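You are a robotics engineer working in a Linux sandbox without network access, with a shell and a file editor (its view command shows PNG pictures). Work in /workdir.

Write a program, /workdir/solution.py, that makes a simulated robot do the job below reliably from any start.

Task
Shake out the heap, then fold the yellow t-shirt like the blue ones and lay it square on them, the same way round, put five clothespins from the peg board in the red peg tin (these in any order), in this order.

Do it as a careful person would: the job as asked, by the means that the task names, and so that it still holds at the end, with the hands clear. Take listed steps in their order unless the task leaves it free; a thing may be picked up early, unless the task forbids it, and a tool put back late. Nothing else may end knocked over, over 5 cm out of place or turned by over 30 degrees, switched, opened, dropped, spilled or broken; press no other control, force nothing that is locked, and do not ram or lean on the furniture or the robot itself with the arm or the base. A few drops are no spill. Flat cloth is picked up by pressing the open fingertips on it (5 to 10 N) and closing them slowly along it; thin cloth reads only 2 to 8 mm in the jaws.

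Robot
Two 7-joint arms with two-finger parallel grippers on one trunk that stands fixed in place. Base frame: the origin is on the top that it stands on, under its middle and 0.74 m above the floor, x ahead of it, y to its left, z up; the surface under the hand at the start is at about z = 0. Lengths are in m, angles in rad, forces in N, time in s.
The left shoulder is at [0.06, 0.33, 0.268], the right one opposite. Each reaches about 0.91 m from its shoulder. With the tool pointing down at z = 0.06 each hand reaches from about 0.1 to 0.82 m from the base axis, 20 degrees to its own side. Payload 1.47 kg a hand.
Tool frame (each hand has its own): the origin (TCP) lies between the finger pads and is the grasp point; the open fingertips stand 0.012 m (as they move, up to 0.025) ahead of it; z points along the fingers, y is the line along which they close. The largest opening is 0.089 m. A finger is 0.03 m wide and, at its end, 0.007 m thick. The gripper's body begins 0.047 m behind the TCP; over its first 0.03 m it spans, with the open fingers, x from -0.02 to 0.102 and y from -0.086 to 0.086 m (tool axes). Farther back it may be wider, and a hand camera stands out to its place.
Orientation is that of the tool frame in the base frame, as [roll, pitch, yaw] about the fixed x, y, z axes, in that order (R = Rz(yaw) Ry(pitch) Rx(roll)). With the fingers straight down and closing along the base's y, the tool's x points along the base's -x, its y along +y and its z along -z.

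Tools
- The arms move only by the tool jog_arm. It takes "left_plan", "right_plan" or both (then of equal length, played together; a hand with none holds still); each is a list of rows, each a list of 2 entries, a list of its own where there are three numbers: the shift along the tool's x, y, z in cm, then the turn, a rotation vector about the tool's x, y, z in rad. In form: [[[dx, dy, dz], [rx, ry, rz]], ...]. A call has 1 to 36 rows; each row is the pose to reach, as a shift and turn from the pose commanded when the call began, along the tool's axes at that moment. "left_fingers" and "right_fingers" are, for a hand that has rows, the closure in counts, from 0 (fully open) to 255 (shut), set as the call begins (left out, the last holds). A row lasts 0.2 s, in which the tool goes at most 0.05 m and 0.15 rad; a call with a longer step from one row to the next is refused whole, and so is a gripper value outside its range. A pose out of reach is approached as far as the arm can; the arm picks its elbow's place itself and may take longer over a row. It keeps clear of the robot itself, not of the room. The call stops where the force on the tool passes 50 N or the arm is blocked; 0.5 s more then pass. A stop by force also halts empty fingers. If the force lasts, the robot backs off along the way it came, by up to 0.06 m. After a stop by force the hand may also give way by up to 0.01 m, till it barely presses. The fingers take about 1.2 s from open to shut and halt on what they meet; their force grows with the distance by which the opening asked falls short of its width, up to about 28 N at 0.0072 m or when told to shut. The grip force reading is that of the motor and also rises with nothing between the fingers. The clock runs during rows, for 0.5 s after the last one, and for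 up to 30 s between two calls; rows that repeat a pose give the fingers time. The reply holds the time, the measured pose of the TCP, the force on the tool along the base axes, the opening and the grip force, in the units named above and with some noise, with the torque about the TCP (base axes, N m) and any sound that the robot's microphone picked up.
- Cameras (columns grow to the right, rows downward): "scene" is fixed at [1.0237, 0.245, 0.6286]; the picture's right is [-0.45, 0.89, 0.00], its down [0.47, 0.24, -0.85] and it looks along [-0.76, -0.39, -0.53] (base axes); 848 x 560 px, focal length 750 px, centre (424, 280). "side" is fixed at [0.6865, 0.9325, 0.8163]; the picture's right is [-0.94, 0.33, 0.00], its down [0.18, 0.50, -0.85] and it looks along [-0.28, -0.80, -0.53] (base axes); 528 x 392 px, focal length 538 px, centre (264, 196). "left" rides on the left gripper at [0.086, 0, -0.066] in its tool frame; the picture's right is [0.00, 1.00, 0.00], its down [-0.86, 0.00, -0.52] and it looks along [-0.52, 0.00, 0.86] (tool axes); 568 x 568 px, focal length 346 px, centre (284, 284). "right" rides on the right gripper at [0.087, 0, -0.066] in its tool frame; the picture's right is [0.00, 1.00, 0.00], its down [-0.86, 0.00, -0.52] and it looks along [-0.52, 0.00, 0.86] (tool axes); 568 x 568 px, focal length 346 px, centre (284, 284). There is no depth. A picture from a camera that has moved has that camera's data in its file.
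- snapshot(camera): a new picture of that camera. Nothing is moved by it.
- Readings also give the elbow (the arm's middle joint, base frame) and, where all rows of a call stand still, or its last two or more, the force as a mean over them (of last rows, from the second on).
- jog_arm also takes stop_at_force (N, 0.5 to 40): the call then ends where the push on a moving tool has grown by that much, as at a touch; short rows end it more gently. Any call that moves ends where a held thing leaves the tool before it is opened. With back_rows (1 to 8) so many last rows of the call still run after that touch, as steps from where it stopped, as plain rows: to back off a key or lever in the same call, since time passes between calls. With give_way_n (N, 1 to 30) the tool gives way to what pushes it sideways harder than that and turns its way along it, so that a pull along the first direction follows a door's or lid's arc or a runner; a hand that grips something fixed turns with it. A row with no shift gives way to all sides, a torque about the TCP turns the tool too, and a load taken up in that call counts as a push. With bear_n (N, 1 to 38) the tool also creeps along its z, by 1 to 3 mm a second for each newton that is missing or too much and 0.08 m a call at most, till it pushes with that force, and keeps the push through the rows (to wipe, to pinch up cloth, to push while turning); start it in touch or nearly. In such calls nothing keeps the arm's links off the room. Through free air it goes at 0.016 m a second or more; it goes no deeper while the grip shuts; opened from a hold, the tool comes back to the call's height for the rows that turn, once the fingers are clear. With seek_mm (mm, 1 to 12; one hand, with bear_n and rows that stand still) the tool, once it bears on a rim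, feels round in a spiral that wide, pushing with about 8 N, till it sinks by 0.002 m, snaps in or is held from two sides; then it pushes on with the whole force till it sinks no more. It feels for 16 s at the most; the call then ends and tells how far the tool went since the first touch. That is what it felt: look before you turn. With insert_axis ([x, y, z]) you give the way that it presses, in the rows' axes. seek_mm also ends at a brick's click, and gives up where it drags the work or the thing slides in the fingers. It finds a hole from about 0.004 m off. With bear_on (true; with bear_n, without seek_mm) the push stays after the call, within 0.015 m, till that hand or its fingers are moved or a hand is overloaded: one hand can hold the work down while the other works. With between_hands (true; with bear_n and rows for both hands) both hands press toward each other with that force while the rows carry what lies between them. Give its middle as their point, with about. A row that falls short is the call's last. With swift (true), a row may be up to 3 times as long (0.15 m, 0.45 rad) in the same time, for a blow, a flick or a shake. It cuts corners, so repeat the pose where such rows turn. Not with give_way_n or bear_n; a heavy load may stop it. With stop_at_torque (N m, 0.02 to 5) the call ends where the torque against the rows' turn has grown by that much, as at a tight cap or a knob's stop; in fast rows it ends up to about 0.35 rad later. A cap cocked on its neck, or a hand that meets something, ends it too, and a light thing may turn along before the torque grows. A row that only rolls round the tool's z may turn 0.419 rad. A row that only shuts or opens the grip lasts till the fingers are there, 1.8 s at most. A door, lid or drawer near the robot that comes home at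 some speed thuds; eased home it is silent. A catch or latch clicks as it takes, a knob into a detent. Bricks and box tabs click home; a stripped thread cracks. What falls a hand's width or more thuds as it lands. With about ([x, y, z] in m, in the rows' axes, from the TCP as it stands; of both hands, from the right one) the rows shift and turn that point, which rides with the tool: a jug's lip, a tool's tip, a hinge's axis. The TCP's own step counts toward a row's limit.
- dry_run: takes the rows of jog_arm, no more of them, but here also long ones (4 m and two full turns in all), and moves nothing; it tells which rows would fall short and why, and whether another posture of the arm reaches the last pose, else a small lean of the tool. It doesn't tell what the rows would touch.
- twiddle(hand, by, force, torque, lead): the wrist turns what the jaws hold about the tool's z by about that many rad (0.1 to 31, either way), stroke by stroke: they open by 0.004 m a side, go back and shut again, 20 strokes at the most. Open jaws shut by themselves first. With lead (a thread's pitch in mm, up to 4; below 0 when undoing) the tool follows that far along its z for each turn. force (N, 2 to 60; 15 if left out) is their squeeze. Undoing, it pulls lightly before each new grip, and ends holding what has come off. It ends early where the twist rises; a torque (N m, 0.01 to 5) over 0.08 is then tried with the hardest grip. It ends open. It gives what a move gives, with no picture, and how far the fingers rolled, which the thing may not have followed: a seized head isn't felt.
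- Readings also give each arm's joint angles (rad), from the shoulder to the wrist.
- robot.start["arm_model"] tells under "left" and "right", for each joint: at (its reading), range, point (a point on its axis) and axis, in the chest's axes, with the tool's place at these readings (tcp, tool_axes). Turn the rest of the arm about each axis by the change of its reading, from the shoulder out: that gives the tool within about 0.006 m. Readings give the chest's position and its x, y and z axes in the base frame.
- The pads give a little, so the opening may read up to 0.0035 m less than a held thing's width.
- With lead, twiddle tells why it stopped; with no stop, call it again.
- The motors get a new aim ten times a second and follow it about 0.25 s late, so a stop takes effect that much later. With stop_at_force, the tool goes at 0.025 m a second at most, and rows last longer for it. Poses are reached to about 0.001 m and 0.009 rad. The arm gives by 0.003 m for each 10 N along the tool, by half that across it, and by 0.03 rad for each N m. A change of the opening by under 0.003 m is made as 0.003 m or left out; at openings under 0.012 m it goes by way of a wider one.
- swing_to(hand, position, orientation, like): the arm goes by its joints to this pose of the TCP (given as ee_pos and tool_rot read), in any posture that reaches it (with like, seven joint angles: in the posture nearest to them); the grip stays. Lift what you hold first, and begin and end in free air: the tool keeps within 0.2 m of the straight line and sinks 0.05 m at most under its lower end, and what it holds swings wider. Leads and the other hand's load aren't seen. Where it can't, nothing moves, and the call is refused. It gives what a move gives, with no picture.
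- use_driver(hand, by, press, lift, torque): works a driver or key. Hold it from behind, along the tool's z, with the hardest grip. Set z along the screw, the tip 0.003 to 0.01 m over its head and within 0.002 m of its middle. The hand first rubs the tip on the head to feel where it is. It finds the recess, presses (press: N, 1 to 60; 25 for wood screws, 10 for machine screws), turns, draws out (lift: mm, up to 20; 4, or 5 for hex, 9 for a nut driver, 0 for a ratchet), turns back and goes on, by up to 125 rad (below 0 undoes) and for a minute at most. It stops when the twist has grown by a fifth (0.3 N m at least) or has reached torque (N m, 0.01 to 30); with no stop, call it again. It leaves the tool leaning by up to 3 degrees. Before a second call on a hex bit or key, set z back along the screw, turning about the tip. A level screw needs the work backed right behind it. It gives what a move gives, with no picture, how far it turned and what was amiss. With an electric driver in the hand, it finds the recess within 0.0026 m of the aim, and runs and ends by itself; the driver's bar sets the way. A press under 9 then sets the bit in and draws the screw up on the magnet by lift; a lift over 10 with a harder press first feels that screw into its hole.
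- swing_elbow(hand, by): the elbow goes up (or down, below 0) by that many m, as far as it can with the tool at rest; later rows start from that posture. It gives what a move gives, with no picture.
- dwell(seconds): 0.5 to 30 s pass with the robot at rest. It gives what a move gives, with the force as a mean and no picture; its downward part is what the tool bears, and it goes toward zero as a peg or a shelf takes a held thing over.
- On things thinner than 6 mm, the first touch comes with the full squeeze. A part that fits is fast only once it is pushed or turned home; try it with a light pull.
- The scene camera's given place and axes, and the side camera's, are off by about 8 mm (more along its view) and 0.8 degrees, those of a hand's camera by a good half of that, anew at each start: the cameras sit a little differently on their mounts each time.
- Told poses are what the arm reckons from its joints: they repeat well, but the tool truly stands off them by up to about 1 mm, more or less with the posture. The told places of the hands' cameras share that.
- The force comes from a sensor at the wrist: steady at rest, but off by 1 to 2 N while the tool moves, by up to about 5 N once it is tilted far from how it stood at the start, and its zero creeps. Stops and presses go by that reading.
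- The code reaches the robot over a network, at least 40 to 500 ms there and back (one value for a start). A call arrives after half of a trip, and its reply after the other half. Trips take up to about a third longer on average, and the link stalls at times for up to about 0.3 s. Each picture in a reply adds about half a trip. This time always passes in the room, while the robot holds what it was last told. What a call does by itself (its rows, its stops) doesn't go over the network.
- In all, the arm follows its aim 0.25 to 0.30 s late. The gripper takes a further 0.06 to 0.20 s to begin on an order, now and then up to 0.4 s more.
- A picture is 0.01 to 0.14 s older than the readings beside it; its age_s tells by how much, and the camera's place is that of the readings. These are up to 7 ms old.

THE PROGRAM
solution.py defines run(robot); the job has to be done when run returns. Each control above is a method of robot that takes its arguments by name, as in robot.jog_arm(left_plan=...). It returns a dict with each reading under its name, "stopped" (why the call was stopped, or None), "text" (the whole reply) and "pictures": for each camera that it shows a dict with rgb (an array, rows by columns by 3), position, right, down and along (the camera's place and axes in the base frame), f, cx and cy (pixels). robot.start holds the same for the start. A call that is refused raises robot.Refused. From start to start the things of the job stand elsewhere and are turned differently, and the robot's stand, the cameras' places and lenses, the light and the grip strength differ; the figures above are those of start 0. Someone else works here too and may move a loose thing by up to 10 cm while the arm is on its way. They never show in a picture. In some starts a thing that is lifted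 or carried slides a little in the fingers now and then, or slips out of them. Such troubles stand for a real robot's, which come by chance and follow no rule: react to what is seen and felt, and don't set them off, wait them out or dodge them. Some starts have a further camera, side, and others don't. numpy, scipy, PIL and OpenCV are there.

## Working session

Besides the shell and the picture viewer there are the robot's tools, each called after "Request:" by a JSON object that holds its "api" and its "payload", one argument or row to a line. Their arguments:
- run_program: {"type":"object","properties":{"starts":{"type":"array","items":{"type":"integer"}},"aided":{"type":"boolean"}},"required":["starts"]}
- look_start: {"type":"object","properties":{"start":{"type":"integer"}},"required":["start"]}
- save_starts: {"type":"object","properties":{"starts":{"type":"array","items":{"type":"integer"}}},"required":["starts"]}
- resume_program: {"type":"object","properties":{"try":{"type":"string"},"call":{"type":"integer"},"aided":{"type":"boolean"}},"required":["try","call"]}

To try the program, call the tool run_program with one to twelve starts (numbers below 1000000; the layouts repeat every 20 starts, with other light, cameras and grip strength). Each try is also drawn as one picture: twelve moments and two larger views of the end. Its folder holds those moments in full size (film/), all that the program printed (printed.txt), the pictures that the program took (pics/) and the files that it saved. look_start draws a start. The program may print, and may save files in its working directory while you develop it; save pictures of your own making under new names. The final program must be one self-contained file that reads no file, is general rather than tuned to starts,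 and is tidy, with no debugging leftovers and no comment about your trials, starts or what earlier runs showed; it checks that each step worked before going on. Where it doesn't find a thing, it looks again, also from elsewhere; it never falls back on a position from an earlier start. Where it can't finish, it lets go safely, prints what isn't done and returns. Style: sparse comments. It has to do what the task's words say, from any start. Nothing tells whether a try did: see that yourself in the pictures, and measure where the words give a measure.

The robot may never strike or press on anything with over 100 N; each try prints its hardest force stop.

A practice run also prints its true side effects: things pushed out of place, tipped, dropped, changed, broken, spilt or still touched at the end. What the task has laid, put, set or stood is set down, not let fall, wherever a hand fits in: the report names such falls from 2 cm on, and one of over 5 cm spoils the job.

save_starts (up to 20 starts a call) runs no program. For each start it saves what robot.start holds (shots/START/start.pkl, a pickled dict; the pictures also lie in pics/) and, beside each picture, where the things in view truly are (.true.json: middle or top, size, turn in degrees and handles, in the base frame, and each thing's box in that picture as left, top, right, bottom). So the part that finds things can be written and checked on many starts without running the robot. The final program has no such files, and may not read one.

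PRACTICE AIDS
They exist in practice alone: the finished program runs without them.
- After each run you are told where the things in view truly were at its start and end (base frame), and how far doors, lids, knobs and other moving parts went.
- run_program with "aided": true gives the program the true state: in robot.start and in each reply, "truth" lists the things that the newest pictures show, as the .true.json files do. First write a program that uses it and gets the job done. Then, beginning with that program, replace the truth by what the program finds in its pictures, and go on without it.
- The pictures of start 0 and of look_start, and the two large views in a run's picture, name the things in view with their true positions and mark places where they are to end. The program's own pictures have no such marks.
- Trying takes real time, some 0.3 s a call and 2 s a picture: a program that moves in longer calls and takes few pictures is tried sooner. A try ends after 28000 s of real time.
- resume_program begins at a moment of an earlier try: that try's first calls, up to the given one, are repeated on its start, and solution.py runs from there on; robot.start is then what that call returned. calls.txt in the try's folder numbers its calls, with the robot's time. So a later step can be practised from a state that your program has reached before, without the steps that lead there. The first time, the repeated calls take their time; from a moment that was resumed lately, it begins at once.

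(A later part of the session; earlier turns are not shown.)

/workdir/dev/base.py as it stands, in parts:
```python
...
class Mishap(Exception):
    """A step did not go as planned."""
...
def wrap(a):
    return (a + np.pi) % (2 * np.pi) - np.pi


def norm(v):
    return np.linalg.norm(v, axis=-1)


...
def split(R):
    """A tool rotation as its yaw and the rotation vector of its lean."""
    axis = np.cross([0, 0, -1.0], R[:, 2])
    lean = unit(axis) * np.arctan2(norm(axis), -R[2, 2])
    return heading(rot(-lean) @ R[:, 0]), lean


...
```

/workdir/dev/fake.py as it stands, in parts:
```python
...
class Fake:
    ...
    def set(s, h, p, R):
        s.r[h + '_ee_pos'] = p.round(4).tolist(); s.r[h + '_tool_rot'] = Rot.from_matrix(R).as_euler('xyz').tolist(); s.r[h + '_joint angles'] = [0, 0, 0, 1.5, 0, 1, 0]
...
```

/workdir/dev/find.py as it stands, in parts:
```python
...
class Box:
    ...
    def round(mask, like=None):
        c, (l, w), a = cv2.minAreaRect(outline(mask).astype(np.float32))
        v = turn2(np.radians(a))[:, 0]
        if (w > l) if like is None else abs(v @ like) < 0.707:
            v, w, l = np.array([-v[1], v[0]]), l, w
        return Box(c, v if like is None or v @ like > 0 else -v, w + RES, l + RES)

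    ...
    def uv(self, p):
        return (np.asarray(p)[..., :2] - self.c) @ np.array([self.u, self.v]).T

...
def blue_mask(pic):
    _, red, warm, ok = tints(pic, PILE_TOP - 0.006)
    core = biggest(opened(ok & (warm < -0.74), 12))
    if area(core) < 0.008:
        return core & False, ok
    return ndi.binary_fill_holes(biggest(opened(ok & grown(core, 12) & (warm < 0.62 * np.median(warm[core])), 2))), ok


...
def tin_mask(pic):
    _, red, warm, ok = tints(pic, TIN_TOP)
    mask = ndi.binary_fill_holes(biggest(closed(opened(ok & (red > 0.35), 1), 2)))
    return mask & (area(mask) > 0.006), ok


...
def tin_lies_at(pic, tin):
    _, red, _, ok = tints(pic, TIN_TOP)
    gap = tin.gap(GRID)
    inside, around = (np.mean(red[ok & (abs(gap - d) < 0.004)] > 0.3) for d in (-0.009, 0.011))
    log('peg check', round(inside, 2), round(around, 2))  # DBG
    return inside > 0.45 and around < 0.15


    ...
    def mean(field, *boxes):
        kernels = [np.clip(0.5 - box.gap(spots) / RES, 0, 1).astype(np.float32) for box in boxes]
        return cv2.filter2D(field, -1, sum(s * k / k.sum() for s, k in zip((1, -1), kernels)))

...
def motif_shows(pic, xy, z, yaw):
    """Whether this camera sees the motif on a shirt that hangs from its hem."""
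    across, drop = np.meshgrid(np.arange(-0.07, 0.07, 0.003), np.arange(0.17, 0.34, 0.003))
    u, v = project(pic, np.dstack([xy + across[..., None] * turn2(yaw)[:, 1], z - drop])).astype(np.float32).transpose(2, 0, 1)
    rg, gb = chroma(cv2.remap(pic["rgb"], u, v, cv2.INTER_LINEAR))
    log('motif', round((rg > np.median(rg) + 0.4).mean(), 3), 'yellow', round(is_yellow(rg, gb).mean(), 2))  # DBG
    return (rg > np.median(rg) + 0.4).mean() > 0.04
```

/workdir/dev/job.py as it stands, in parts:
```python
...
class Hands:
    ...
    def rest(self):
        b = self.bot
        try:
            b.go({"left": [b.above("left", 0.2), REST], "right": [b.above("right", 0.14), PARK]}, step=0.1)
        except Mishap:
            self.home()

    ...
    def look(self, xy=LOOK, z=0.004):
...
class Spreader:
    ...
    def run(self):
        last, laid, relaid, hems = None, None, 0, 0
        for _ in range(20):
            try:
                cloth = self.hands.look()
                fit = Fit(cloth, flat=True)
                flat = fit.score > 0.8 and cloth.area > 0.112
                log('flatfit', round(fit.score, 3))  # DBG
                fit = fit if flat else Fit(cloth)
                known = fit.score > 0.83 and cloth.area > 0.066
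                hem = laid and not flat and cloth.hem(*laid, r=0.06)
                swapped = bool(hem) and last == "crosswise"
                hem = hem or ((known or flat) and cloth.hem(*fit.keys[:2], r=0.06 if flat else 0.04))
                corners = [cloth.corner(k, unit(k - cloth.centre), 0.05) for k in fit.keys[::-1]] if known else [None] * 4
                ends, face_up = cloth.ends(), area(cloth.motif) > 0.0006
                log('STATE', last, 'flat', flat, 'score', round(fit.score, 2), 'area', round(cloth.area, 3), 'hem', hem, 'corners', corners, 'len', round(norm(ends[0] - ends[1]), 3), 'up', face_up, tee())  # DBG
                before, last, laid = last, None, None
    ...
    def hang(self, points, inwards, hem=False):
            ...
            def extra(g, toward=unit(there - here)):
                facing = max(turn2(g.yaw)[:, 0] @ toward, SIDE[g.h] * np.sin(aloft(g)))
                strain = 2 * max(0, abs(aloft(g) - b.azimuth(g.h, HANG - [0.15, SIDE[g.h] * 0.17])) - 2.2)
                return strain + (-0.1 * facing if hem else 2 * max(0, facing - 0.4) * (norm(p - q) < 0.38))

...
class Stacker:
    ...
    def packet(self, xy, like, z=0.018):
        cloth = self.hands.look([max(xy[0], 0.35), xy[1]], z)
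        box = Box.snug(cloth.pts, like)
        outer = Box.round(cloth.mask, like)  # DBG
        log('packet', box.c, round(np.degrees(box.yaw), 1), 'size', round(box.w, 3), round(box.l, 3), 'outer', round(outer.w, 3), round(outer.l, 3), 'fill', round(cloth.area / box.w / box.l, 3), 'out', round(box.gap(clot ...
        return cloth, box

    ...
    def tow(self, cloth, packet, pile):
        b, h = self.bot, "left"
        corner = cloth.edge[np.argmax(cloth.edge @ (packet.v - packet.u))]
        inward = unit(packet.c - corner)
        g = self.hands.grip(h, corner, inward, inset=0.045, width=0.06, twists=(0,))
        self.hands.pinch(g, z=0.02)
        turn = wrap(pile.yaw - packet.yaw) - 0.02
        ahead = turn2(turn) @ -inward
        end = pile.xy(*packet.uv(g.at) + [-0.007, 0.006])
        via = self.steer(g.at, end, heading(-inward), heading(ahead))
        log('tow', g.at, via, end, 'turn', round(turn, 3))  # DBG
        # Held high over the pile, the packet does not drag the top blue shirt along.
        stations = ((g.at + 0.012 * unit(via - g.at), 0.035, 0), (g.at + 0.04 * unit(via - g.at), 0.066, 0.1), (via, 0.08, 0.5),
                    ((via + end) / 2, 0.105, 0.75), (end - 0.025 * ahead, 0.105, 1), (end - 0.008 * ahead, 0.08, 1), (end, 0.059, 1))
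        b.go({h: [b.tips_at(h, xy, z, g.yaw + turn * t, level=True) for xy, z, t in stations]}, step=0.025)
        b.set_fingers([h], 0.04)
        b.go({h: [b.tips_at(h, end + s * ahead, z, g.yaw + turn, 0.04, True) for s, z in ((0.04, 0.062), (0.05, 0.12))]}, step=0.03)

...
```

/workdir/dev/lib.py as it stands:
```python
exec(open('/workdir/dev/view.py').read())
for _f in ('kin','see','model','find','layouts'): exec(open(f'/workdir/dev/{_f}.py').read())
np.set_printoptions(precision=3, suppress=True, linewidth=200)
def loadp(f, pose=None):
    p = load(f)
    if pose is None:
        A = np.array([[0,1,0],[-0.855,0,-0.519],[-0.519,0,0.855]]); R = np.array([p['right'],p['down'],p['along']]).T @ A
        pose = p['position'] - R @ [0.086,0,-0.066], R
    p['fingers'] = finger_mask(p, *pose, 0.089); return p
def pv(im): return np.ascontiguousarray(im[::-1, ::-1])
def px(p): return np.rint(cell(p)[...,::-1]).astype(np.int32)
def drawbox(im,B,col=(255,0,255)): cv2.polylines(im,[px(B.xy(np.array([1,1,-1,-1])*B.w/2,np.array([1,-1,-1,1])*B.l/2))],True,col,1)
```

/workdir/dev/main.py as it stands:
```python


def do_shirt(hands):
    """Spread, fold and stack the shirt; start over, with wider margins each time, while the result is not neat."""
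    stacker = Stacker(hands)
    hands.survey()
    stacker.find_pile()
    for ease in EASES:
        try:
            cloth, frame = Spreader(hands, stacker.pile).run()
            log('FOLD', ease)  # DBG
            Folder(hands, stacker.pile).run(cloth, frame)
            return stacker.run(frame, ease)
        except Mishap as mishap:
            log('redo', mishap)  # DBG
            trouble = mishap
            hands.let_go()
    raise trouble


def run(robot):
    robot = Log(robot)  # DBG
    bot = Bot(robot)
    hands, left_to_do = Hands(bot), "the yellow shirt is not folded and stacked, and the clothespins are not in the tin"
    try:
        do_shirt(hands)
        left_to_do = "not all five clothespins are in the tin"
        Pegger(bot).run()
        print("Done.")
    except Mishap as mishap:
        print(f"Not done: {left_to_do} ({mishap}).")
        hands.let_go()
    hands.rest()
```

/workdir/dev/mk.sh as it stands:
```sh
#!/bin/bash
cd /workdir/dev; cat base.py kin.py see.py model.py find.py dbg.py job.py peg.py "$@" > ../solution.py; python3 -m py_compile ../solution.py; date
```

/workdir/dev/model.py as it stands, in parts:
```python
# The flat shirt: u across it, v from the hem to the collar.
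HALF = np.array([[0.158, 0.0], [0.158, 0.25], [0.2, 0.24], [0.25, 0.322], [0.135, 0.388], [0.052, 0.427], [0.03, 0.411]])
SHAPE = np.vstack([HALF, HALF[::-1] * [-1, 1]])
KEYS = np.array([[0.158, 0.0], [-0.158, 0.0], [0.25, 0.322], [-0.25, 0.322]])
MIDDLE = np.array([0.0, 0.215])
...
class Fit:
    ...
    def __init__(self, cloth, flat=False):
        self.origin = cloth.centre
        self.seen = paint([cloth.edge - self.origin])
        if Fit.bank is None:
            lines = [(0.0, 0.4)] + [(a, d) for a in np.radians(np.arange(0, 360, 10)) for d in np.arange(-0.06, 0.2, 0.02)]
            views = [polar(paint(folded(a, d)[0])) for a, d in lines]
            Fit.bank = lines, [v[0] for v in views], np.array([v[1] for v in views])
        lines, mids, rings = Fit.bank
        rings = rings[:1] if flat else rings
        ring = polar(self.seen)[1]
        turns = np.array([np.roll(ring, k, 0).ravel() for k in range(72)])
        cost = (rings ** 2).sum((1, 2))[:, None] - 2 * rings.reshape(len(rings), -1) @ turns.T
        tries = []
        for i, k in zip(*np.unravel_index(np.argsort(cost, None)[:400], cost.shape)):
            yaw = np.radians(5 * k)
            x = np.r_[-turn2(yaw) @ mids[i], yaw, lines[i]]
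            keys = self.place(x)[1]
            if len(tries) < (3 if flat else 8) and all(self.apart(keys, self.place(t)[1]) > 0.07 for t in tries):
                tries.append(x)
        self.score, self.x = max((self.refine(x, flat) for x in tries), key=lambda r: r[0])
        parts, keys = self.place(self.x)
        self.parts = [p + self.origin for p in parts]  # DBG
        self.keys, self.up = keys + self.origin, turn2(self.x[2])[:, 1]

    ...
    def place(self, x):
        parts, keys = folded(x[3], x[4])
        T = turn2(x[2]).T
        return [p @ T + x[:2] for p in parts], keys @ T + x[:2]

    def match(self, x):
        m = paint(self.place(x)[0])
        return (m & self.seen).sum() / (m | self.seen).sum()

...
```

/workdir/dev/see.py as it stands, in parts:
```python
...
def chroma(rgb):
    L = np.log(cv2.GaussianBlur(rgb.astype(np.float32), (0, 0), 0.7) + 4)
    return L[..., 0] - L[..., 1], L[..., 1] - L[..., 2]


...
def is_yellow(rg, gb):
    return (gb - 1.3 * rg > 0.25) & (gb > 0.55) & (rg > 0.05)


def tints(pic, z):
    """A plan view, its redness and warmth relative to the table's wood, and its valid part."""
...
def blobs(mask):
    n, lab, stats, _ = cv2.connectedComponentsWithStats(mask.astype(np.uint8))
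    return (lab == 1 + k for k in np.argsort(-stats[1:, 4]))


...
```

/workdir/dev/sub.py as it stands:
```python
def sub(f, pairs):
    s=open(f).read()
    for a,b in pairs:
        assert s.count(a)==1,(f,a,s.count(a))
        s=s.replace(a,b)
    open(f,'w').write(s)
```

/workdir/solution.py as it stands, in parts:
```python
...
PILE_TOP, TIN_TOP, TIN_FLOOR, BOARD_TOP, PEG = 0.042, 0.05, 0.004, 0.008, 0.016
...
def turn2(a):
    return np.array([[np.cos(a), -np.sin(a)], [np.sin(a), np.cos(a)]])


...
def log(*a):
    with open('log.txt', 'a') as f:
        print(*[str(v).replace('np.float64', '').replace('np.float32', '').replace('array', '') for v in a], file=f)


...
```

```bash
cd /workdir/dev; cat > fix.py <<'E'
from sub import sub
sub('job.py',[
("turn = wrap(pile.yaw - packet.yaw) - 0.02","turn = wrap(pile.yaw - packet.yaw) + 0.02"),
("""                return strain + (-0.1 * facing if hem else 2 * max(0, facing - 0.4) * (norm(p - q) < 0.38))""",
"""                if hem:
                    return strain + facing * (0.2 if norm(p - q) < 0.245 else -0.1)
                return strain + 2 * max(0, facing - 0.4) * (norm(p - q) < 0.38)"""),
("""                cloth = self.hands.look()
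                if attempt == 2 or np.ptp(frame.uv(cloth.edge)[:, 1]) < 0.37:
                    raise
""","""                cloth = self.hands.look()
                if np.ptp(frame.uv(cloth.edge)[:, 1]) < 0.37:
                    return
        raise Mishap("the shirt would not fold in half")
"""),
])
sub('main.py',[
("""            log('redo', mishap)  # DBG
            trouble = mishap
""","""            log('redo', mishap)  # DBG
            print(f"Setback: {mishap}.")
            trouble = mishap
"""),
])
E
python3 fix.py
cat > final.py <<'E'
import re
src = ''.join(open(f).read() for f in 'base.py kin.py see.py model.py find.py job.py peg.py main.py'.split())
lines = [l for l in src.split('\n') if '# DBG' not in l]
out = []
for i, l in enumerate(lines):
    m = re.match(r'(\s*)except Mishap as mishap:', l)
    if m:
        body = []
        for k in lines[i + 1:]:
            if not k.startswith(m[1] + ' '):
                break
            body.append(k)
        if not any(re.search(r'\bmishap\b', k) for k in body):
            l = m[1] + 'except Mishap:'
    out.append(l)
s = '\n'.join(out)
s = re.sub(r'\n{4,}', '\n\n\n', s)
s = re.sub(r'([^\n])\n(class |def )', r'\1\n\n\n\2', s)
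s = s.replace('\n# The flat shirt: u', '\n\n\n# The flat shirt: u')
open('../solution.py', 'w').write(s.rstrip('\n') + '\n')
E
python3 final.py; cd ..; python3 -m py_compile solution.py; python3 -m pyflakes solution.py 2>&1 | head; wc -l solution.py; grep -n "log(\|tee(\|true(\|DBG\|time\b\|open(\|MODEL\|truth" solution.py; grep -n "#" solution.py; grep -n "except" solution.py; awk 'length>170' solution.py | wc -l
```

```text
python3.13: No module named pyflakes
1455 solution.py
330:    L = np.log(cv2.GaussianBlur(rgb.astype(np.float32), (0, 0), 0.7) + 4)
335:    return np.log(rgb[..., :2].astype(np.float32).sum(2) + 20)
577:        g = np.log(rgb.astype(np.float32).sum(2) + 30)
1428:    """Spread, fold and stack the shirt; start over, with wider margins each time, while the result is not neat."""
479:# The flat shirt: u across it, v from the hem to the collar.
645:    # The rounded rims lie in shadow and add to the size that is seen.
1122:        # Trailing the shoulders outward first swings the sleeves to the side that ends on top.
1129:    # The collar half is laid a little askew, since drawing the shirt onto the pile shifts it back.
1267:        # Held high over the pile, the packet does not drag the top blue shirt along.
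1318:    # Across the tin, turn, height: three side by side, then two on top of them.
148:            except self.robot.Refused as refusal:
211:        except self.robot.Refused:
244:            except self.robot.Refused as refusal:
816:        except Mishap:
825:            except Mishap:
921:            except Mishap:
973:            except Mishap:
1141:            except Mishap:
1160:                except Mishap:
1338:            except Mishap:
1437:        except Mishap as mishap:
1452:    except Mishap as mishap:
2
```

```bash
cd /workdir; cat > dev/lint.py <<'E'
import ast, builtins, collections
src = open('/workdir/solution.py').read()
t = ast.parse(src)
loads = collections.Counter(n.id for n in ast.walk(t) if isinstance(n, ast.Name) and isinstance(n.ctx, ast.Load))
attrs = collections.Counter(n.attr for n in ast.walk(t) if isinstance(n, ast.Attribute) and isinstance(n.ctx, ast.Load))
glob = set(dir(builtins))
for n in t.body:
    if isinstance(n, (ast.FunctionDef, ast.ClassDef)): names = [n.name]
    elif isinstance(n, (ast.Import, ast.ImportFrom)): names = [a.asname or a.name for a in n.names]
    elif isinstance(n, ast.Assign): names = [x.id for x in ast.walk(n) if isinstance(x, ast.Name) and isinstance(x.ctx, ast.Store)]
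    else: names = []
    for k in names:
        glob.add(k)
        if not loads[k]: print('unused global', k)
fns = [n for n in t.body if isinstance(n, ast.FunctionDef)]
for c in t.body:
    if isinstance(c, ast.ClassDef):
        for m in c.body:
            if isinstance(m, ast.FunctionDef):
                fns.append(m)
                if not attrs[m.name] and not m.name.startswith('__'): print('unused method', c.name, m.name)
for f in fns:
    st = {n.id for n in ast.walk(f) if isinstance(n, ast.Name) and isinstance(n.ctx, ast.Store)} | {a.arg for n in ast.walk(f) if isinstance(n, ast.arguments) for a in n.args + n.kwonlyargs + [x for x in (n.vararg, n.kwarg) if x]} | {n.name for n in ast.walk(f) if isinstance(n, (ast.FunctionDef, ast.ExceptHandler)) and n.name and n is not f}
    ld = {n.id for n in ast.walk(f) if isinstance(n, ast.Name) and isinstance(n.ctx, ast.Load)}
    if st - ld - {'_', 'self'}: print(f.name, 'unused', st - ld - {'_', 'self'})
    if ld - st - glob: print(f.name, 'UNDEFINED', ld - st - glob)
for a in {n.attr for n in ast.walk(t) if isinstance(n, ast.Attribute) and isinstance(n.ctx, ast.Store)}:
    if not attrs[a]: print('unused attr', a)
E
python3 dev/lint.py; cd dev; timeout 400 python3 fake.py 031_start118 1-12 141-227 2>&1 | tail -8
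```

```text
unused global run
blobs unused {'n'}
blue_mask unused {'red'}
tin_mask unused {'warm'}
motif_shows unused {'gb'}
__init__ unused {'parts'}
  File "<string>", line 1328, in run
  File "<string>", line 250, in calibrate
  File "<string>", line 586, in camera_offset
    r = gufunc(a, b, signature=signature)
    raise LinAlgError("Singular matrix")
numpy.linalg.LinAlgError: Singular matrix
```

```bash
cd /workdir/dev; cat > fix.py <<'E'
from sub import sub
sub('see.py',[("n, lab, stats, _ = cv2.conn","_, lab, stats, _ = cv2.conn")])
sub('find.py',[
("""    _, red, warm, ok = tints(pic, PILE_TOP - 0.006)
    core""","""    _, _, warm, ok = tints(pic, PILE_TOP - 0.006)
    core"""),
("""    _, red, warm, ok = tints(pic, TIN_TOP)
    mask""","""    _, red, _, ok = tints(pic, TIN_TOP)
    mask"""),
("""    rg, gb = chroma(cv2.remap(pic["rgb"], u, v, cv2.INTER_LINEAR))
    log('motif', round((rg > np.median(rg) + 0.4).mean(), 3), 'yellow', round(is_yellow(rg, gb).mean(), 2))  # DBG
""","""    rg = chroma(cv2.remap(pic["rgb"], u, v, cv2.INTER_LINEAR))[0]
"""),
])
sub('model.py',[("""        parts, keys = self.place(self.x)
        self.parts = [p + self.origin for p in parts]  # DBG
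        self.keys, self.up = keys + self.origin, turn2(self.x[2])[:, 1]""","""        self.keys, self.up = self.place(self.x)[1] + self.origin, turn2(self.x[2])[:, 1]""")])
sub('main.py',[("""            print(f"Setback: {mishap}.")
""","""            print(f"The shirt is not done yet: {mishap}.")
""")])
E
python3 fix.py; python3 final.py; cd ..; python3 -m py_compile solution.py; python3 dev/lint.py; cd dev; timeout 400 python3 fake.py 031_start118 1-12 141-227 2>&1 | grep -v site-packages | tail -12; cp ../solution.py final_v1.py; sed -n 1,16p ../solution.py; tail -32 ../solution.py
```

```text
unused global run
Traceback (most recent call last):
  File "/workdir/dev/fake.py", line 40, in <module>
    run(Fake(seq))
    ~~~^^^^^^^^^^^
  File "<string>", line 1449, in run
  File "<string>", line 1327, in run
  File "<string>", line 250, in calibrate
  File "<string>", line 585, in camera_offset
    r = gufunc(a, b, signature=signature)
numpy.linalg.LinAlgError: Singular matrix
"""Shake out and fold the yellow t-shirt, lay it on the blue pile, then put the clothespins in the tin."""
from types import SimpleNamespace

import cv2
import numpy as np
from scipy import ndimage as ndi
from scipy.spatial.transform import Rotation as Rot

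HANDS = ("left", "right")
DOWN = np.diag([1.0, -1.0, -1.0])
WIDE, WRIST, MAST_LEAN = 0.0888, 0.247, 0.185
LEANS = [0] + [0.05 * k * s for k in range(1, 25) for s in (1, -1)]
PILE_TOP, TIN_TOP, TIN_FLOOR, BOARD_TOP, PEG = 0.042, 0.05, 0.004, 0.008, 0.016


class Mishap(Exception):
        self.let_go()


def do_shirt(hands):
    """Spread, fold and stack the shirt; start over, with wider margins each time, while the result is not neat."""
    stacker = Stacker(hands)
    hands.survey()
    stacker.find_pile()
    for ease in EASES:
        try:
            cloth, frame = Spreader(hands, stacker.pile).run()
            Folder(hands, stacker.pile).run(cloth, frame)
            return stacker.run(frame, ease)
        except Mishap as mishap:
            print(f"The shirt is not done yet: {mishap}.")
            trouble = mishap
            hands.let_go()
    raise trouble


def run(robot):
    bot = Bot(robot)
    hands, left_to_do = Hands(bot), "the yellow shirt is not folded and stacked, and the clothespins are not in the tin"
    try:
        do_shirt(hands)
        left_to_do = "not all five clothespins are in the tin"
        Pegger(bot).run()
        print("Done.")
    except Mishap as mishap:
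        print(f"Not done: {left_to_do} ({mishap}).")
        hands.let_go()
    hands.rest()
```

Request:
{"api": "run_program", "payload": {
  "starts": [201,205,206,211,213,215,217,218,220,222,223,236]
}}

```text
start 201: the program ran to its end; ended at 400 s after 248 calls; force stops 0; side effects: none; picture: runs/034_start201/film.png
truly, at the start (base frame, m): yellow t-shirt middle [0.549, 0.137, 0.032], its own corners (two of the hem, then the upper outer ends) [[0.545, 0.216, 0.001], [0.553, 0.144, 0.001], [0.451, 0.088, 0.001], [0.626, 0.192, 0.001]], the middle of its top edge [0.526, 0.052, 0.006], 21% lying open; clothespin middle [0.636, -0.166, 0.016], turned -171.0 degrees; peg tin top [0.337, -0.141, 0.004], turned 96.0 degrees; clothespin middle [0.653, -0.306, 0.016], turned -173.0 degrees; clothespin middle [0.651, -0.353, 0.016], turned 1.0 degrees; clothespin middle [0.647, -0.212, 0.016], turned -178.0 degrees; clothespin middle [0.645, -0.259, 0.016], turned 6.0 degrees; washing tub middle [0.363, -0.327, 0.035], turned -2.0 degrees; red peg tin middle [0.337, -0.141, 0.025], turned 96.0 degrees; peg board middle [0.647, -0.259, 0.004], turned -175.0 degrees
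truly, at the end (base frame, m): yellow t-shirt middle [0.556, 0.552, 0.054], its own corners (two of the hem, then the upper outer ends) [[0.507, 0.509, 0.051], [0.465, 0.574, 0.052], [0.528, 0.58, 0.054], [0.553, 0.475, 0.052]], the middle of its top edge [0.461, 0.49, 0.043], 29% lying open; clothespin middle [0.362, -0.142, 0.012], turned -85.0 degrees; peg tin top [0.337, -0.141, 0.004], turned 96.0 degrees; clothespin middle [0.322, -0.146, 0.012], turned -84.0 degrees; clothespin middle [0.342, -0.144, 0.012], turned 96.0 degrees; clothespin middle [0.353, -0.136, 0.028], turned -61.0 degrees; clothespin middle [0.327, -0.151, 0.028], turned 119.0 degrees; washing tub middle [0.363, -0.327, 0.035], turned -2.0 degrees; red peg tin middle [0.337, -0.141, 0.025], turned 96.0 degrees; peg board middle [0.647, -0.259, 0.004], turned -175.0 degrees; folded blue t-shirt middle [0.535, 0.545, 0.031], turned 111.0 degrees; folded blue t-shirt middle [0.533, 0.551, 0.01], turned 109.0 degrees
Done.

start 205: the program ran to its end; ended at 478 s after 281 calls; force stops 0; side effects: none; picture: runs/034_start205/film.png
truly, at the start (base frame, m): yellow t-shirt middle [0.549, 0.137, 0.032], its own corners (two of the hem, then the upper outer ends) [[0.545, 0.216, 0.001], [0.553, 0.144, 0.001], [0.451, 0.087, 0.001], [0.626, 0.192, 0.001]], the middle of its top edge [0.526, 0.052, 0.006], 21% lying open; clothespin middle [0.626, -0.115, 0.016], turned -173.0 degrees; peg tin top [0.381, -0.093, 0.004], turned 68.0 degrees; clothespin middle [0.634, -0.303, 0.016], turned -1.0 degrees; clothespin middle [0.632, -0.209, 0.016], turned 4.0 degrees; clothespin middle [0.638, -0.256, 0.016], turned -175.0 degrees; clothespin middle [0.635, -0.162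, 0.016], turned 180.0 degrees; washing tub middle [0.345, -0.329, 0.035], turned -1.0 degrees; red peg tin middle [0.381, -0.093, 0.025], turned 68.0 degrees; peg board middle [0.634, -0.209, 0.004], turned -177.0 degrees
truly, at the end (base frame, m): yellow t-shirt middle [0.495, 0.531, 0.054], its own corners (two of the hem, then the upper outer ends) [[0.431, 0.485, 0.056], [0.437, 0.539, 0.052], [0.481, 0.479, 0.062], [0.511, 0.444, 0.048]], the middle of its top edge [0.387, 0.47, 0.042], 30% lying open; clothespin middle [0.4, -0.103, 0.012], turned -112.0 degrees; peg tin top [0.381, -0.093, 0.004], turned 68.0 degrees; clothespin middle [0.364, -0.086, 0.012], turned -112.0 degrees; clothespin middle [0.385, -0.097, 0.012], turned 68.0 degrees; clothespin middle [0.402, -0.095, 0.028], turned -89.0 degrees; clothespin middle [0.367, -0.096, 0.028], turned 91.0 degrees; washing tub middle [0.345, -0.329, 0.035], turned -1.0 degrees; red peg tin middle [0.381, -0.093, 0.025], turned 68.0 degrees; peg board middle [0.634, -0.209, 0.004], turned -177.0 degrees; folded blue t-shirt middle [0.491, 0.522, 0.031], turned 122.0 degrees; folded blue t-shirt middle [0.489, 0.533, 0.01], turned 119.0 degrees
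Done.

start 206: the program ran to its end; ended at 1958 s after 991 calls; force stops 0; side effects: none; picture: runs/034_start206/film.png
truly, at the start (base frame, m): yellow t-shirt middle [0.549, 0.137, 0.032], its own corners (two of the hem, then the upper outer ends) [[0.545, 0.216, 0.001], [0.553, 0.144, 0.001], [0.451, 0.088, 0.001], [0.626, 0.192, 0.001]], the middle of its top edge [0.526, 0.052, 0.006], 21% lying open; clothespin middle [0.624, -0.168, 0.016], turned -172.0 degrees; peg tin top [0.349, -0.115, 0.004], turned 77.0 degrees; clothespin middle [0.662, -0.352, 0.016], turned 16.0 degrees; clothespin middle [0.646, -0.308, 0.016], turned 9.0 degrees; clothespin middle [0.642, -0.26, 0.016], turned -167.0 degrees; clothespin middle [0.628, -0.215, 0.016], turned 14.0 degrees; washing tub middle [0.385, -0.32, 0.035], turned 2.0 degrees; peg board middle [0.64, -0.261, 0.004], turned 12.0 degrees; red peg tin middle [0.349, -0.115, 0.025], turned 77.0 degrees
truly, at the end (base frame, m): yellow t-shirt middle [0.584, 0.533, 0.054], its own corners (two of the hem, then the upper outer ends) [[0.532, 0.492, 0.05], [0.501, 0.562, 0.045], [0.568, 0.485, 0.066], [0.596, 0.425, 0.047]], the middle of its top edge [0.478, 0.485, 0.043], 31% lying open; clothespin middle [0.37, -0.118, 0.012], turned -103.0 degrees; peg tin top [0.349, -0.115, 0.004], turned 77.0 degrees; clothespin middle [0.332, -0.11, 0.012], turned 77.0 degrees; clothespin middle [0.351, -0.116, 0.012], turned -103.0 degrees; clothespin middle [0.37, -0.113, 0.028], turned 100.0 degrees; clothespin middle [0.335, -0.117, 0.028], turned 100.0 degrees; washing tub middle [0.385, -0.32, 0.035], turned 2.0 degrees; red peg tin middle [0.349, -0.115, 0.025], turned 77.0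 degrees; peg board middle [0.64, -0.261, 0.004], turned 12.0 degrees; folded blue t-shirt middle [0.573, 0.536, 0.031], turned 116.0 degrees
The shirt is not done yet: the folded shirt is not smooth.
The shirt is not done yet: the folded shirt is not square.
The shirt is not done yet: the folded shirt is not smooth.
The shirt is not done yet: the folded shirt does not show its chest in the middle.
Done.

start 211: the program ran to its end; ended at 1011 s after 550 calls; force stops 0; side effects: none; picture: runs/034_start211/film.png
truly, at the start (base frame, m): yellow t-shirt middle [0.531, 0.143, 0.032], its own corners (two of the hem, then the upper outer ends) [[0.535, 0.064, 0.001], [0.527, 0.136, 0.001], [0.629, 0.192, 0.001], [0.454, 0.088, 0.001]], the middle of its top edge [0.554, 0.227, 0.006], 20% lying open; clothespin middle [0.635, -0.252, 0.016], turned 2.0 degrees; peg tin top [0.321, -0.113, 0.004], turned 105.0 degrees; clothespin middle [0.636, -0.204, 0.016], turned -172.0 degrees; clothespin middle [0.617, -0.064, 0.016], turned -170.0 degrees; clothespin middle [0.628, -0.111, 0.016], turned -177.0 degrees; clothespin middle [0.627, -0.158, 0.016], turned 7.0 degrees; washing tub middle [0.355, -0.315, 0.035], turned 0.0 degrees; red peg tin middle [0.321, -0.113, 0.025], turned 105.0 degrees; peg board middle [0.629, -0.158, 0.004], turned -174.0 degrees
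truly, at the end (base frame, m): yellow t-shirt middle [0.517, 0.518, 0.055], its own corners (two of the hem, then the upper outer ends) [[0.443, 0.51, 0.045], [0.457, 0.562, 0.049], [0.465, 0.475, 0.072], [0.5, 0.485, 0.05]], the middle of its top edge [0.402, 0.522, 0.042], 28% lying open; clothespin middle [0.342, -0.105, 0.012], turned -76.0 degrees; peg tin top [0.321, -0.113, 0.004], turned 105.0 degrees; clothespin middle [0.303, -0.115, 0.012], turned -76.0 degrees; clothespin middle [0.326, -0.11, 0.012], turned 104.0 degrees; clothespin middle [0.337, -0.103, 0.028], turned -54.0 degrees; clothespin middle [0.308, -0.121, 0.028], turned 127.0 degrees; washing tub middle [0.355, -0.315, 0.035], turned 0.0 degrees; red peg tin middle [0.321, -0.113, 0.025], turned 105.0 degrees; peg board middle [0.629, -0.158, 0.004], turned -174.0 degrees; folded blue t-shirt middle [0.517, 0.523, 0.031], turned 90.0 degrees; folded blue t-shirt middle [0.509, 0.524, 0.01], turned 88.0 degrees
The shirt is not done yet: the folded shirt does not lie square on the pile.
The shirt is not done yet: the folded shirt is not square.
Done.

start 213: the program ran to its end; ended at 439 s after 245 calls; force stops 0; side effects: none; picture: runs/034_start213/film.png
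truly, at the start (base frame, m): yellow t-shirt middle [0.549, 0.137, 0.032], its own corners (two of the hem, then the upper outer ends) [[0.545, 0.216, 0.001], [0.553, 0.144, 0.001], [0.451, 0.088, 0.001], [0.626, 0.192, 0.001]], the middle of its top edge [0.526, 0.052, 0.006], 21% lying open; clothespin middle [0.66, -0.238, 0.016], turned 4.0 degrees; peg tin top [0.327, -0.104, 0.004], turned 78.0 degrees; clothespin middle [0.673, -0.284, 0.016], turned 11.0 degrees; clothespin middle [0.651, -0.097, 0.016], turned -177.0 degrees; clothespin middle [0.66, -0.19, 0.016], turned -172.0 degrees; clothespin middle [0.651, -0.144, 0.016], turned 9.0 degrees; washing tub middle [0.329, -0.314, 0.035], turned -1.0 degrees; red peg tin middle [0.327, -0.104, 0.025], turned 78.0 degrees; peg board middle [0.658, -0.191, 0.004], turned 7.0 degrees
truly, at the end (base frame, m): yellow t-shirt middle [0.501, 0.49, 0.055], its own corners (two of the hem, then the upper outer ends) [[0.396, 0.455, 0.053], [0.451, 0.526, 0.052], [0.482, 0.469, 0.062], [0.496, 0.425, 0.055]], the middle of its top edge [0.385, 0.505, 0.043], 28% lying open; clothespin middle [0.349, -0.111, 0.012], turned -103.0 degrees; peg tin top [0.327, -0.104, 0.004], turned 78.0 degrees; clothespin middle [0.314, -0.101, 0.012], turned 78.0 degrees; clothespin middle [0.33, -0.108, 0.012], turned -103.0 degrees; clothespin middle [0.347, -0.102, 0.028], turned 101.0 degrees; clothespin middle [0.313, -0.108, 0.028], turned 100.0 degrees; washing tub middle [0.329, -0.314, 0.035], turned -1.0 degrees; red peg tin middle [0.327, -0.104, 0.025], turned 78.0 degrees; folded blue t-shirt middle [0.486, 0.487, 0.031], turned 81.0 degrees; peg board middle [0.658, -0.191, 0.004], turned 7.0 degrees; folded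 blue t-shirt middle [0.489, 0.5, 0.01], turned 78.0 degrees
Done.

start 215: the program ran to its end; ended at 684 s after 394 calls; force stops 0; side effects: none; picture: runs/034_start215/film.png
truly, at the start (base frame, m): yellow t-shirt middle [0.553, 0.14, 0.035], its own corners (two of the hem, then the upper outer ends) [[0.597, 0.133, 0.001], [0.547, 0.113, 0.002], [0.437, 0.13, 0.001], [0.593, 0.198, 0.001]], the middle of its top edge [0.523, 0.14, 0.057], 18% lying open; clothespin middle [0.601, -0.187, 0.016], turned -179.0 degrees; peg tin top [0.332, -0.13, 0.004], turned 85.0 degrees; clothespin middle [0.59, -0.375, 0.016], turned -7.0 degrees; clothespin middle [0.597, -0.281, 0.016], turned -2.0 degrees; clothespin middle [0.605, -0.234, 0.016], turned 174.0 degrees; clothespin middle [0.599, -0.328, 0.016], turned 179.0 degrees; washing tub middle [0.346, -0.319, 0.035], turned -4.0 degrees; red peg tin middle [0.332, -0.13, 0.025], turned 85.0 degrees; peg board middle [0.599, -0.281, 0.004], turned 177.0 degrees
truly, at the end (base frame, m): yellow t-shirt middle [0.515, 0.56, 0.054], its own corners (two of the hem, then the upper outer ends) [[0.459, 0.514, 0.052], [0.451, 0.541, 0.047], [0.513, 0.532, 0.052], [0.513, 0.491, 0.051]], the middle of its top edge [0.409, 0.5, 0.043], 30% lying open; clothespin middle [0.353, -0.135, 0.012], turned -95.0 degrees; peg tin top [0.332, -0.13, 0.004], turned 85.0 degrees; clothespin middle [0.314, -0.131, 0.012], turned -95.0 degrees; clothespin middle [0.331, -0.133, 0.012], turned 86.0 degrees; clothespin middle [0.346, -0.128, 0.028], turned -72.0 degrees; clothespin middle [0.317, -0.139, 0.028], turned 109.0 degrees; washing tub middle [0.346, -0.319, 0.035], turned -4.0 degrees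; peg board middle [0.599, -0.281, 0.004], turned 177.0 degrees; red peg tin middle [0.332, -0.13, 0.025], turned 85.0 degrees; folded blue t-shirt middle [0.501, 0.559, 0.031], turned 114.0 degrees; folded blue t-shirt middle [0.498, 0.566, 0.01], turned 111.0 degrees
Done.

start 217: the program ran to its end; ended at 383 s after 233 calls; force stops 0; side effects: none; picture: runs/034_start217/film.png
truly, at the start (base frame, m): yellow t-shirt middle [0.531, 0.143, 0.032], its own corners (two of the hem, then the upper outer ends) [[0.535, 0.064, 0.001], [0.527, 0.136, 0.001], [0.629, 0.192, 0.001], [0.454, 0.088, 0.001]], the middle of its top edge [0.554, 0.227, 0.006], 20% lying open; clothespin middle [0.637, -0.313, 0.016], turned 167.0 degrees; peg tin top [0.381, -0.133, 0.004], turned 69.0 degrees; clothespin middle [0.619, -0.357, 0.016], turned -19.0 degrees; clothespin middle [0.663, -0.223, 0.016], turned 162.0 degrees; clothespin middle [0.645, -0.267, 0.016], turned -14.0 degrees; clothespin middle [0.668, -0.176, 0.016], turned 169.0 degrees; washing tub middle [0.349, -0.328, 0.035], turned 0.0 degrees; red peg tin middle [0.381, -0.133, 0.025], turned 69.0 degrees; peg board middle [0.647, -0.267, 0.004], turned 165.0 degrees
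truly, at the end (base frame, m): yellow t-shirt middle [0.507, 0.473, 0.054], its own corners (two of the hem, then the upper outer ends) [[0.443, 0.419, 0.051], [0.433, 0.471, 0.05], [0.509, 0.44, 0.069], [0.511, 0.409, 0.05]], the middle of its top edge [0.4, 0.421, 0.043], 29% lying open; clothespin middle [0.4, -0.14, 0.012], turned -112.0 degrees; peg tin top [0.381, -0.133, 0.004], turned 69.0 degrees; clothespin middle [0.364, -0.126, 0.012], turned -111.0 degrees; clothespin middle [0.383, -0.136, 0.012], turned 68.0 degrees; clothespin middle [0.398, -0.131, 0.028], turned -88.0 degrees; clothespin middle [0.364, -0.133, 0.028], turned 92.0 degrees; washing tub middle [0.349, -0.328, 0.035], turned 0.0 degrees; red peg tin middle [0.381, -0.133, 0.025], turned 69.0 degrees; peg board middle [0.647, -0.267, 0.004], turned 165.0 degrees; folded blue t-shirt middle [0.493, 0.473, 0.031], turned 118.0 degrees; folded blue t-shirt middle [0.491, 0.485, 0.01], turned 116.0 degrees
Done.

start 218: the program ran to its end; ended at 1307 s after 662 calls; force stops 0; side effects: none; picture: runs/034_start218/film.png
truly, at the start (base frame, m): yellow t-shirt middle [0.553, 0.141, 0.035], its own corners (two of the hem, then the upper outer ends) [[0.597, 0.133, 0.001], [0.547, 0.113, 0.002], [0.437, 0.13, 0.001], [0.593, 0.198, 0.001]], the middle of its top edge [0.523, 0.14, 0.057], 18% lying open; clothespin middle [0.614, -0.288, 0.016], turned 168.0 degrees; peg tin top [0.376, -0.098, 0.004], turned 97.0 degrees; clothespin middle [0.595, -0.379, 0.016], turned -9.0 degrees; clothespin middle [0.621, -0.241, 0.016], turned -11.0 degrees; clothespin middle [0.637, -0.196, 0.016], turned 163.0 degrees; clothespin middle [0.598, -0.332, 0.016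], turned -16.0 degrees; washing tub middle [0.363, -0.323, 0.035], turned 2.0 degrees; peg board middle [0.612, -0.287, 0.004], turned -13.0 degrees; red peg tin middle [0.376, -0.098, 0.025], turned 97.0 degrees
truly, at the end (base frame, m): yellow t-shirt middle [0.51, 0.547, 0.054], its own corners (two of the hem, then the upper outer ends) [[0.441, 0.527, 0.05], [0.436, 0.574, 0.051], [0.478, 0.499, 0.056], [0.494, 0.554, 0.047]], the middle of its top edge [0.394, 0.531, 0.043], 28% lying open; clothespin middle [0.397, -0.091, 0.012], turned -84.0 degrees; peg tin top [0.376, -0.098, 0.004], turned 97.0 degrees; clothespin middle [0.359, -0.097, 0.012], turned 96.0 degrees; clothespin middle [0.378, -0.096, 0.012], turned -84.0 degrees; clothespin middle [0.394, -0.088, 0.028], turned 119.0 degrees; clothespin middle [0.364, -0.105, 0.028], turned 119.0 degrees; washing tub middle [0.363, -0.323, 0.035], turned 2.0 degrees; peg board middle [0.612, -0.287, 0.004], turned -13.0 degrees; red peg tin middle [0.376, -0.098, 0.025], turned 97.0 degrees; folded blue t-shirt middle [0.493, 0.556, 0.031], turned 90.0 degrees; folded blue t-shirt middle [0.492, 0.564, 0.01], turned 87.0 degrees
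The shirt is not done yet: the folded shirt does not lie square on the pile.
The shirt is not done yet: the folded shirt does not lie square on the pile.
Done.

start 220: the program ran to its end; ended at 533 s after 310 calls; force stops 0; side effects: none; picture: runs/034_start220/film.png
truly, at the start (base frame, m): yellow t-shirt middle [0.427, 0.139, 0.035], its own corners (two of the hem, then the upper outer ends) [[0.383, 0.147, 0.001], [0.433, 0.167, 0.002], [0.543, 0.15, 0.001], [0.387, 0.082, 0.001]], the middle of its top edge [0.457, 0.14, 0.057], 18% lying open; clothespin middle [0.554, -0.382, 0.016], turned 0.0 degrees; peg tin top [0.247, -0.099, 0.004], turned 90.0 degrees; clothespin middle [0.556, -0.335, 0.016], turned -174.0 degrees; clothespin middle [0.541, -0.195, 0.016], turned -172.0 degrees; clothespin middle [0.549, -0.288, 0.016], turned 5.0 degrees; clothespin middle [0.551, -0.241, 0.016], turned -179.0 degrees; washing tub middle [0.304, -0.313, 0.035], turned -1.0 degrees; peg board middle [0.551, -0.288, 0.004], turned -176.0 degrees; red peg tin middle [0.247, -0.099, 0.025], turned 90.0 degrees
truly, at the end (base frame, m): yellow t-shirt middle [0.49, 0.522, 0.054], its own corners (two of the hem, then the upper outer ends) [[0.42, 0.471, 0.051], [0.43, 0.532, 0.051], [0.458, 0.495, 0.046], [0.466, 0.456, 0.053]], the middle of its top edge [0.374, 0.512, 0.045], 28% lying open; clothespin middle [0.27, -0.098, 0.012], turned -90.0 degrees; peg tin top [0.247, -0.099, 0.004], turned 90.0 degrees; clothespin middle [0.227, -0.099, 0.012], turned -89.0 degrees; clothespin middle [0.245, -0.097, 0.012], turned 90.0 degrees; clothespin middle [0.261, -0.094, 0.028], turned -66.0 degrees; clothespin middle [0.234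, -0.107, 0.028], turned 113.0 degrees; washing tub middle [0.304, -0.316, 0.035], turned -1.0 degrees; peg board middle [0.551, -0.288, 0.004], turned -176.0 degrees; folded blue t-shirt middle [0.475, 0.533, 0.031], turned 95.0 degrees; red peg tin middle [0.247, -0.099, 0.025], turned 90.0 degrees; folded blue t-shirt middle [0.472, 0.538, 0.01], turned 92.0 degrees
Done.

start 222: the program ran to its end; ended at 467 s after 265 calls; force stops 0; side effects: none; picture: runs/034_start222/film.png
truly, at the start (base frame, m): yellow t-shirt middle [0.531, 0.143, 0.032], its own corners (two of the hem, then the upper outer ends) [[0.535, 0.064, 0.001], [0.527, 0.136, 0.001], [0.629, 0.192, 0.001], [0.454, 0.088, 0.001]], the middle of its top edge [0.554, 0.227, 0.006], 20% lying open; clothespin middle [0.601, -0.207, 0.016], turned -20.0 degrees; peg tin top [0.361, -0.105, 0.004], turned 80.0 degrees; clothespin middle [0.594, -0.254, 0.016], turned -13.0 degrees; clothespin middle [0.62, -0.164, 0.016], turned 164.0 degrees; clothespin middle [0.63, -0.117, 0.016], turned -15.0 degrees; clothespin middle [0.649, -0.074, 0.016], turned 159.0 degrees; washing tub middle [0.316, -0.322, 0.035], turned -2.0 degrees; red peg tin middle [0.361, -0.105, 0.025], turned 80.0 degrees; peg board middle [0.618, -0.163, 0.004], turned -17.0 degrees
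truly, at the end (base frame, m): yellow t-shirt middle [0.54, 0.507, 0.053], its own corners (two of the hem, then the upper outer ends) [[0.46, 0.464, 0.054], [0.454, 0.516, 0.05], [0.529, 0.538, 0.046], [0.516, 0.483, 0.05]], the middle of its top edge [0.449, 0.452, 0.043], 29% lying open; clothespin middle [0.383, -0.109, 0.012], turned 81.0 degrees; peg tin top [0.361, -0.105, 0.004], turned 80.0 degrees; clothespin middle [0.345, -0.1, 0.012], turned -98.0 degrees; clothespin middle [0.365, -0.106, 0.012], turned 81.0 degrees; clothespin middle [0.381, -0.1, 0.028], turned 103.0 degrees; clothespin middle [0.347, -0.104, 0.028], turned -77.0 degrees; washing tub middle [0.316, -0.322, 0.035], turned -2.0 degrees; red peg tin middle [0.361, -0.105, 0.025], turned 80.0 degrees; peg board middle [0.618, -0.163, 0.004], turned -17.0 degrees; folded blue t-shirt middle [0.534, 0.499, 0.031], turned 116.0 degrees; folded blue t-shirt middle [0.532, 0.51, 0.01], turned 113.0 degrees
Done.

start 223: the program ran to its end; ended at 2220 s after 1159 calls; force stops 0; side effects: none; picture: runs/034_start223/film.png
truly, at the start (base frame, m): yellow t-shirt middle [0.527, 0.139, 0.035], its own corners (two of the hem, then the upper outer ends) [[0.483, 0.147, 0.001], [0.533, 0.167, 0.002], [0.643, 0.149, 0.001], [0.487, 0.082, 0.001]], the middle of its top edge [0.557, 0.14, 0.057], 18% lying open; clothespin middle [0.678, -0.109, 0.016], turned 170.0 degrees; peg tin top [0.321, -0.098, 0.004], turned 81.0 degrees; clothespin middle [0.667, -0.155, 0.016], turned -4.0 degrees; clothespin middle [0.655, -0.248, 0.016], turned -9.0 degrees; clothespin middle [0.666, -0.202, 0.016], turned 175.0 degrees; clothespin middle [0.657, -0.296, 0.016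], turned -2.0 degrees; washing tub middle [0.369, -0.331, 0.035], turned -1.0 degrees; red peg tin middle [0.321, -0.098, 0.025], turned 81.0 degrees; peg board middle [0.664, -0.202, 0.004], turned -6.0 degrees
truly, at the end (base frame, m): yellow t-shirt middle [0.533, 0.545, 0.054], its own corners (two of the hem, then the upper outer ends) [[0.437, 0.541, 0.052], [0.475, 0.601, 0.05], [0.509, 0.613, 0.051], [0.489, 0.478, 0.051]], the middle of its top edge [0.428, 0.577, 0.043], 29% lying open; clothespin middle [0.342, -0.103, 0.012], turned 82.0 degrees; peg tin top [0.321, -0.098, 0.004], turned 81.0 degrees; clothespin middle [0.307, -0.094, 0.012], turned -98.0 degrees; clothespin middle [0.325, -0.097, 0.012], turned -98.0 degrees; clothespin middle [0.343, -0.098, 0.028], turned 105.0 degrees; clothespin middle [0.31, -0.107, 0.028], turned 105.0 degrees; washing tub middle [0.369, -0.331, 0.035], turned -1.0 degrees; red peg tin middle [0.321, -0.098, 0.025], turned 81.0 degrees; peg board middle [0.664, -0.202, 0.004], turned -6.0 degrees; folded blue t-shirt middle [0.529, 0.544, 0.031], turned 75.0 degrees; folded blue t-shirt middle [0.532, 0.553, 0.01], turned 73.0 degrees
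The shirt is not done yet: the folded shirt has not the size of the blue ones.
The shirt is not done yet: the collar does not lie in the middle.
The shirt is not done yet: the folded shirt is not square.
The shirt is not done yet: the folded shirt does not lie square on the pile.
The shirt is not done yet: the folded shirt has not the size of the blue ones.
Done.

start 236: the program ran to its end; ended at 442 s after 261 calls; force stops 0; side effects: none; picture: runs/034_start236/film.png
truly, at the start (base frame, m): yellow t-shirt middle [0.553, 0.14, 0.035], its own corners (two of the hem, then the upper outer ends) [[0.597, 0.133, 0.001], [0.547, 0.113, 0.002], [0.437, 0.13, 0.001], [0.593, 0.198, 0.001]], the middle of its top edge [0.523, 0.14, 0.057], 18% lying open; clothespin middle [0.618, -0.062, 0.016], turned -169.0 degrees; peg tin top [0.373, -0.117, 0.004], turned 109.0 degrees; clothespin middle [0.624, -0.109, 0.016], turned 17.0 degrees; clothespin middle [0.646, -0.201, 0.016], turned 12.0 degrees; clothespin middle [0.665, -0.245, 0.016], turned 19.0 degrees; clothespin middle [0.64, -0.154, 0.016], turned -164.0 degrees; red peg tin middle [0.373, -0.117, 0.025], turned 109.0 degrees; washing tub middle [0.384, -0.315, 0.035], turned 0.0 degrees; peg board middle [0.638, -0.154, 0.004], turned 15.0 degrees
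truly, at the end (base frame, m): yellow t-shirt middle [0.542, 0.49, 0.054], its own corners (two of the hem, then the upper outer ends) [[0.47, 0.487, 0.05], [0.479, 0.561, 0.05], [0.542, 0.483, 0.054], [0.498, 0.412, 0.061]], the middle of its top edge [0.431, 0.527, 0.043], 29% lying open; clothespin middle [0.395, -0.108, 0.012], turned -72.0 degrees; peg tin top [0.373, -0.117, 0.004], turned 109.0 degrees; clothespin middle [0.358, -0.124, 0.012], turned 108.0 degrees; clothespin middle [0.375, -0.116, 0.015], turned -72.0 degrees; clothespin middle [0.386, -0.105, 0.032], turned -49.0 degrees; clothespin middle [0.362, -0.128, 0.031], turned -49.0 degrees; washing tub middle [0.384, -0.315, 0.035], turned 0.0 degrees; red peg tin middle [0.373, -0.117, 0.025], turned 109.0 degrees; peg board middle [0.638, -0.154, 0.004], turned 15.0 degrees; folded blue t-shirt middle [0.537, 0.499, 0.031], turned 72.0 degrees; folded blue t-shirt middle [0.542, 0.506, 0.01], turned 70.0 degrees
Done.
```

```bash
cd /workdir/dev; cat pl.py; ls ../runs/034_start201 ../runs/034_start201/film; cmp ../solution.py final_v1.py && echo same
```

```text
# pl.py run starts: the last picture of the pile with the pile's outline from before
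exec(open('/workdir/dev/lib.py').read())
ims=[]
for d in sys.argv[1:]:
    fs=[f for f in pics(d,'left') if load(f)['along'][2]<-0.95]
    Bs=[find_pile(loadp(f)) for f in fs if load(f)['position'][1]>0.4 and load(f)['position'][2]<0.58]
    Bs=[B for B in Bs if B]
    if not Bs: continue
    B=Bs[-1]; p=loadp(fs[-1]); r=0.0011
    im=ortho(p,0.042,x=(B.c[0]-0.17,B.c[0]+0.17),y=(B.c[1]-0.17,B.c[1]+0.17),res=r)
    q=B.xy(np.array([1,1,-1,-1])*B.w/2,np.array([1,-1,-1,1])*B.l/2); q=np.rint((B.c+0.17-q)/r)[:,::-1].astype(np.int32)
    im=label(im,d); cv2.polylines(im,[q],True,(255,0,255),1); ims.append(im)
tile([ims[i:i+6] for i in range(0,len(ims),6)])
../runs/034_start201:
calls.txt
film
film.png
pics
printed.txt
solution.py

../runs/034_start201/film:
00_0s.png
01_24s.png
02_39s.png
03_63s.png
04_91s.png
05_112s.png
06_133s.png
07_174s.png
08_223s.png
09_280s.png
10_330s.png
11_400s.png
same
```

```bash
cd /workdir/dev; cat lib.py | head -60; sed -e 's/r=0.0011/r=0.0008/; s/i:i+6/i:i+3/; s/len(ims),6/len(ims),3/' pl.py > pl3.py; python3 pl3.py 034_start201 034_start205 034_start206 034_start211 034_start213 034_start215 && cp ../tmp/a.png ../tmp/f1.png; python3 pl3.py 034_start217 034_start218 034_start220 034_start222 034_start223 034_start236 && cp ../tmp/a.png ../tmp/f2.png
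```

```text
exec(open('/workdir/dev/view.py').read())
for _f in ('kin','see','model','find','layouts'): exec(open(f'/workdir/dev/{_f}.py').read())
np.set_printoptions(precision=3, suppress=True, linewidth=200)
def loadp(f, pose=None):
    p = load(f)
    if pose is None:
        A = np.array([[0,1,0],[-0.855,0,-0.519],[-0.519,0,0.855]]); R = np.array([p['right'],p['down'],p['along']]).T @ A
        pose = p['position'] - R @ [0.086,0,-0.066], R
    p['fingers'] = finger_mask(p, *pose, 0.089); return p
def pv(im): return np.ascontiguousarray(im[::-1, ::-1])
def px(p): return np.rint(cell(p)[...,::-1]).astype(np.int32)
def drawbox(im,B,col=(255,0,255)): cv2.polylines(im,[px(B.xy(np.array([1,1,-1,-1])*B.w/2,np.array([1,-1,-1,1])*B.l/2))],True,col,1)
```

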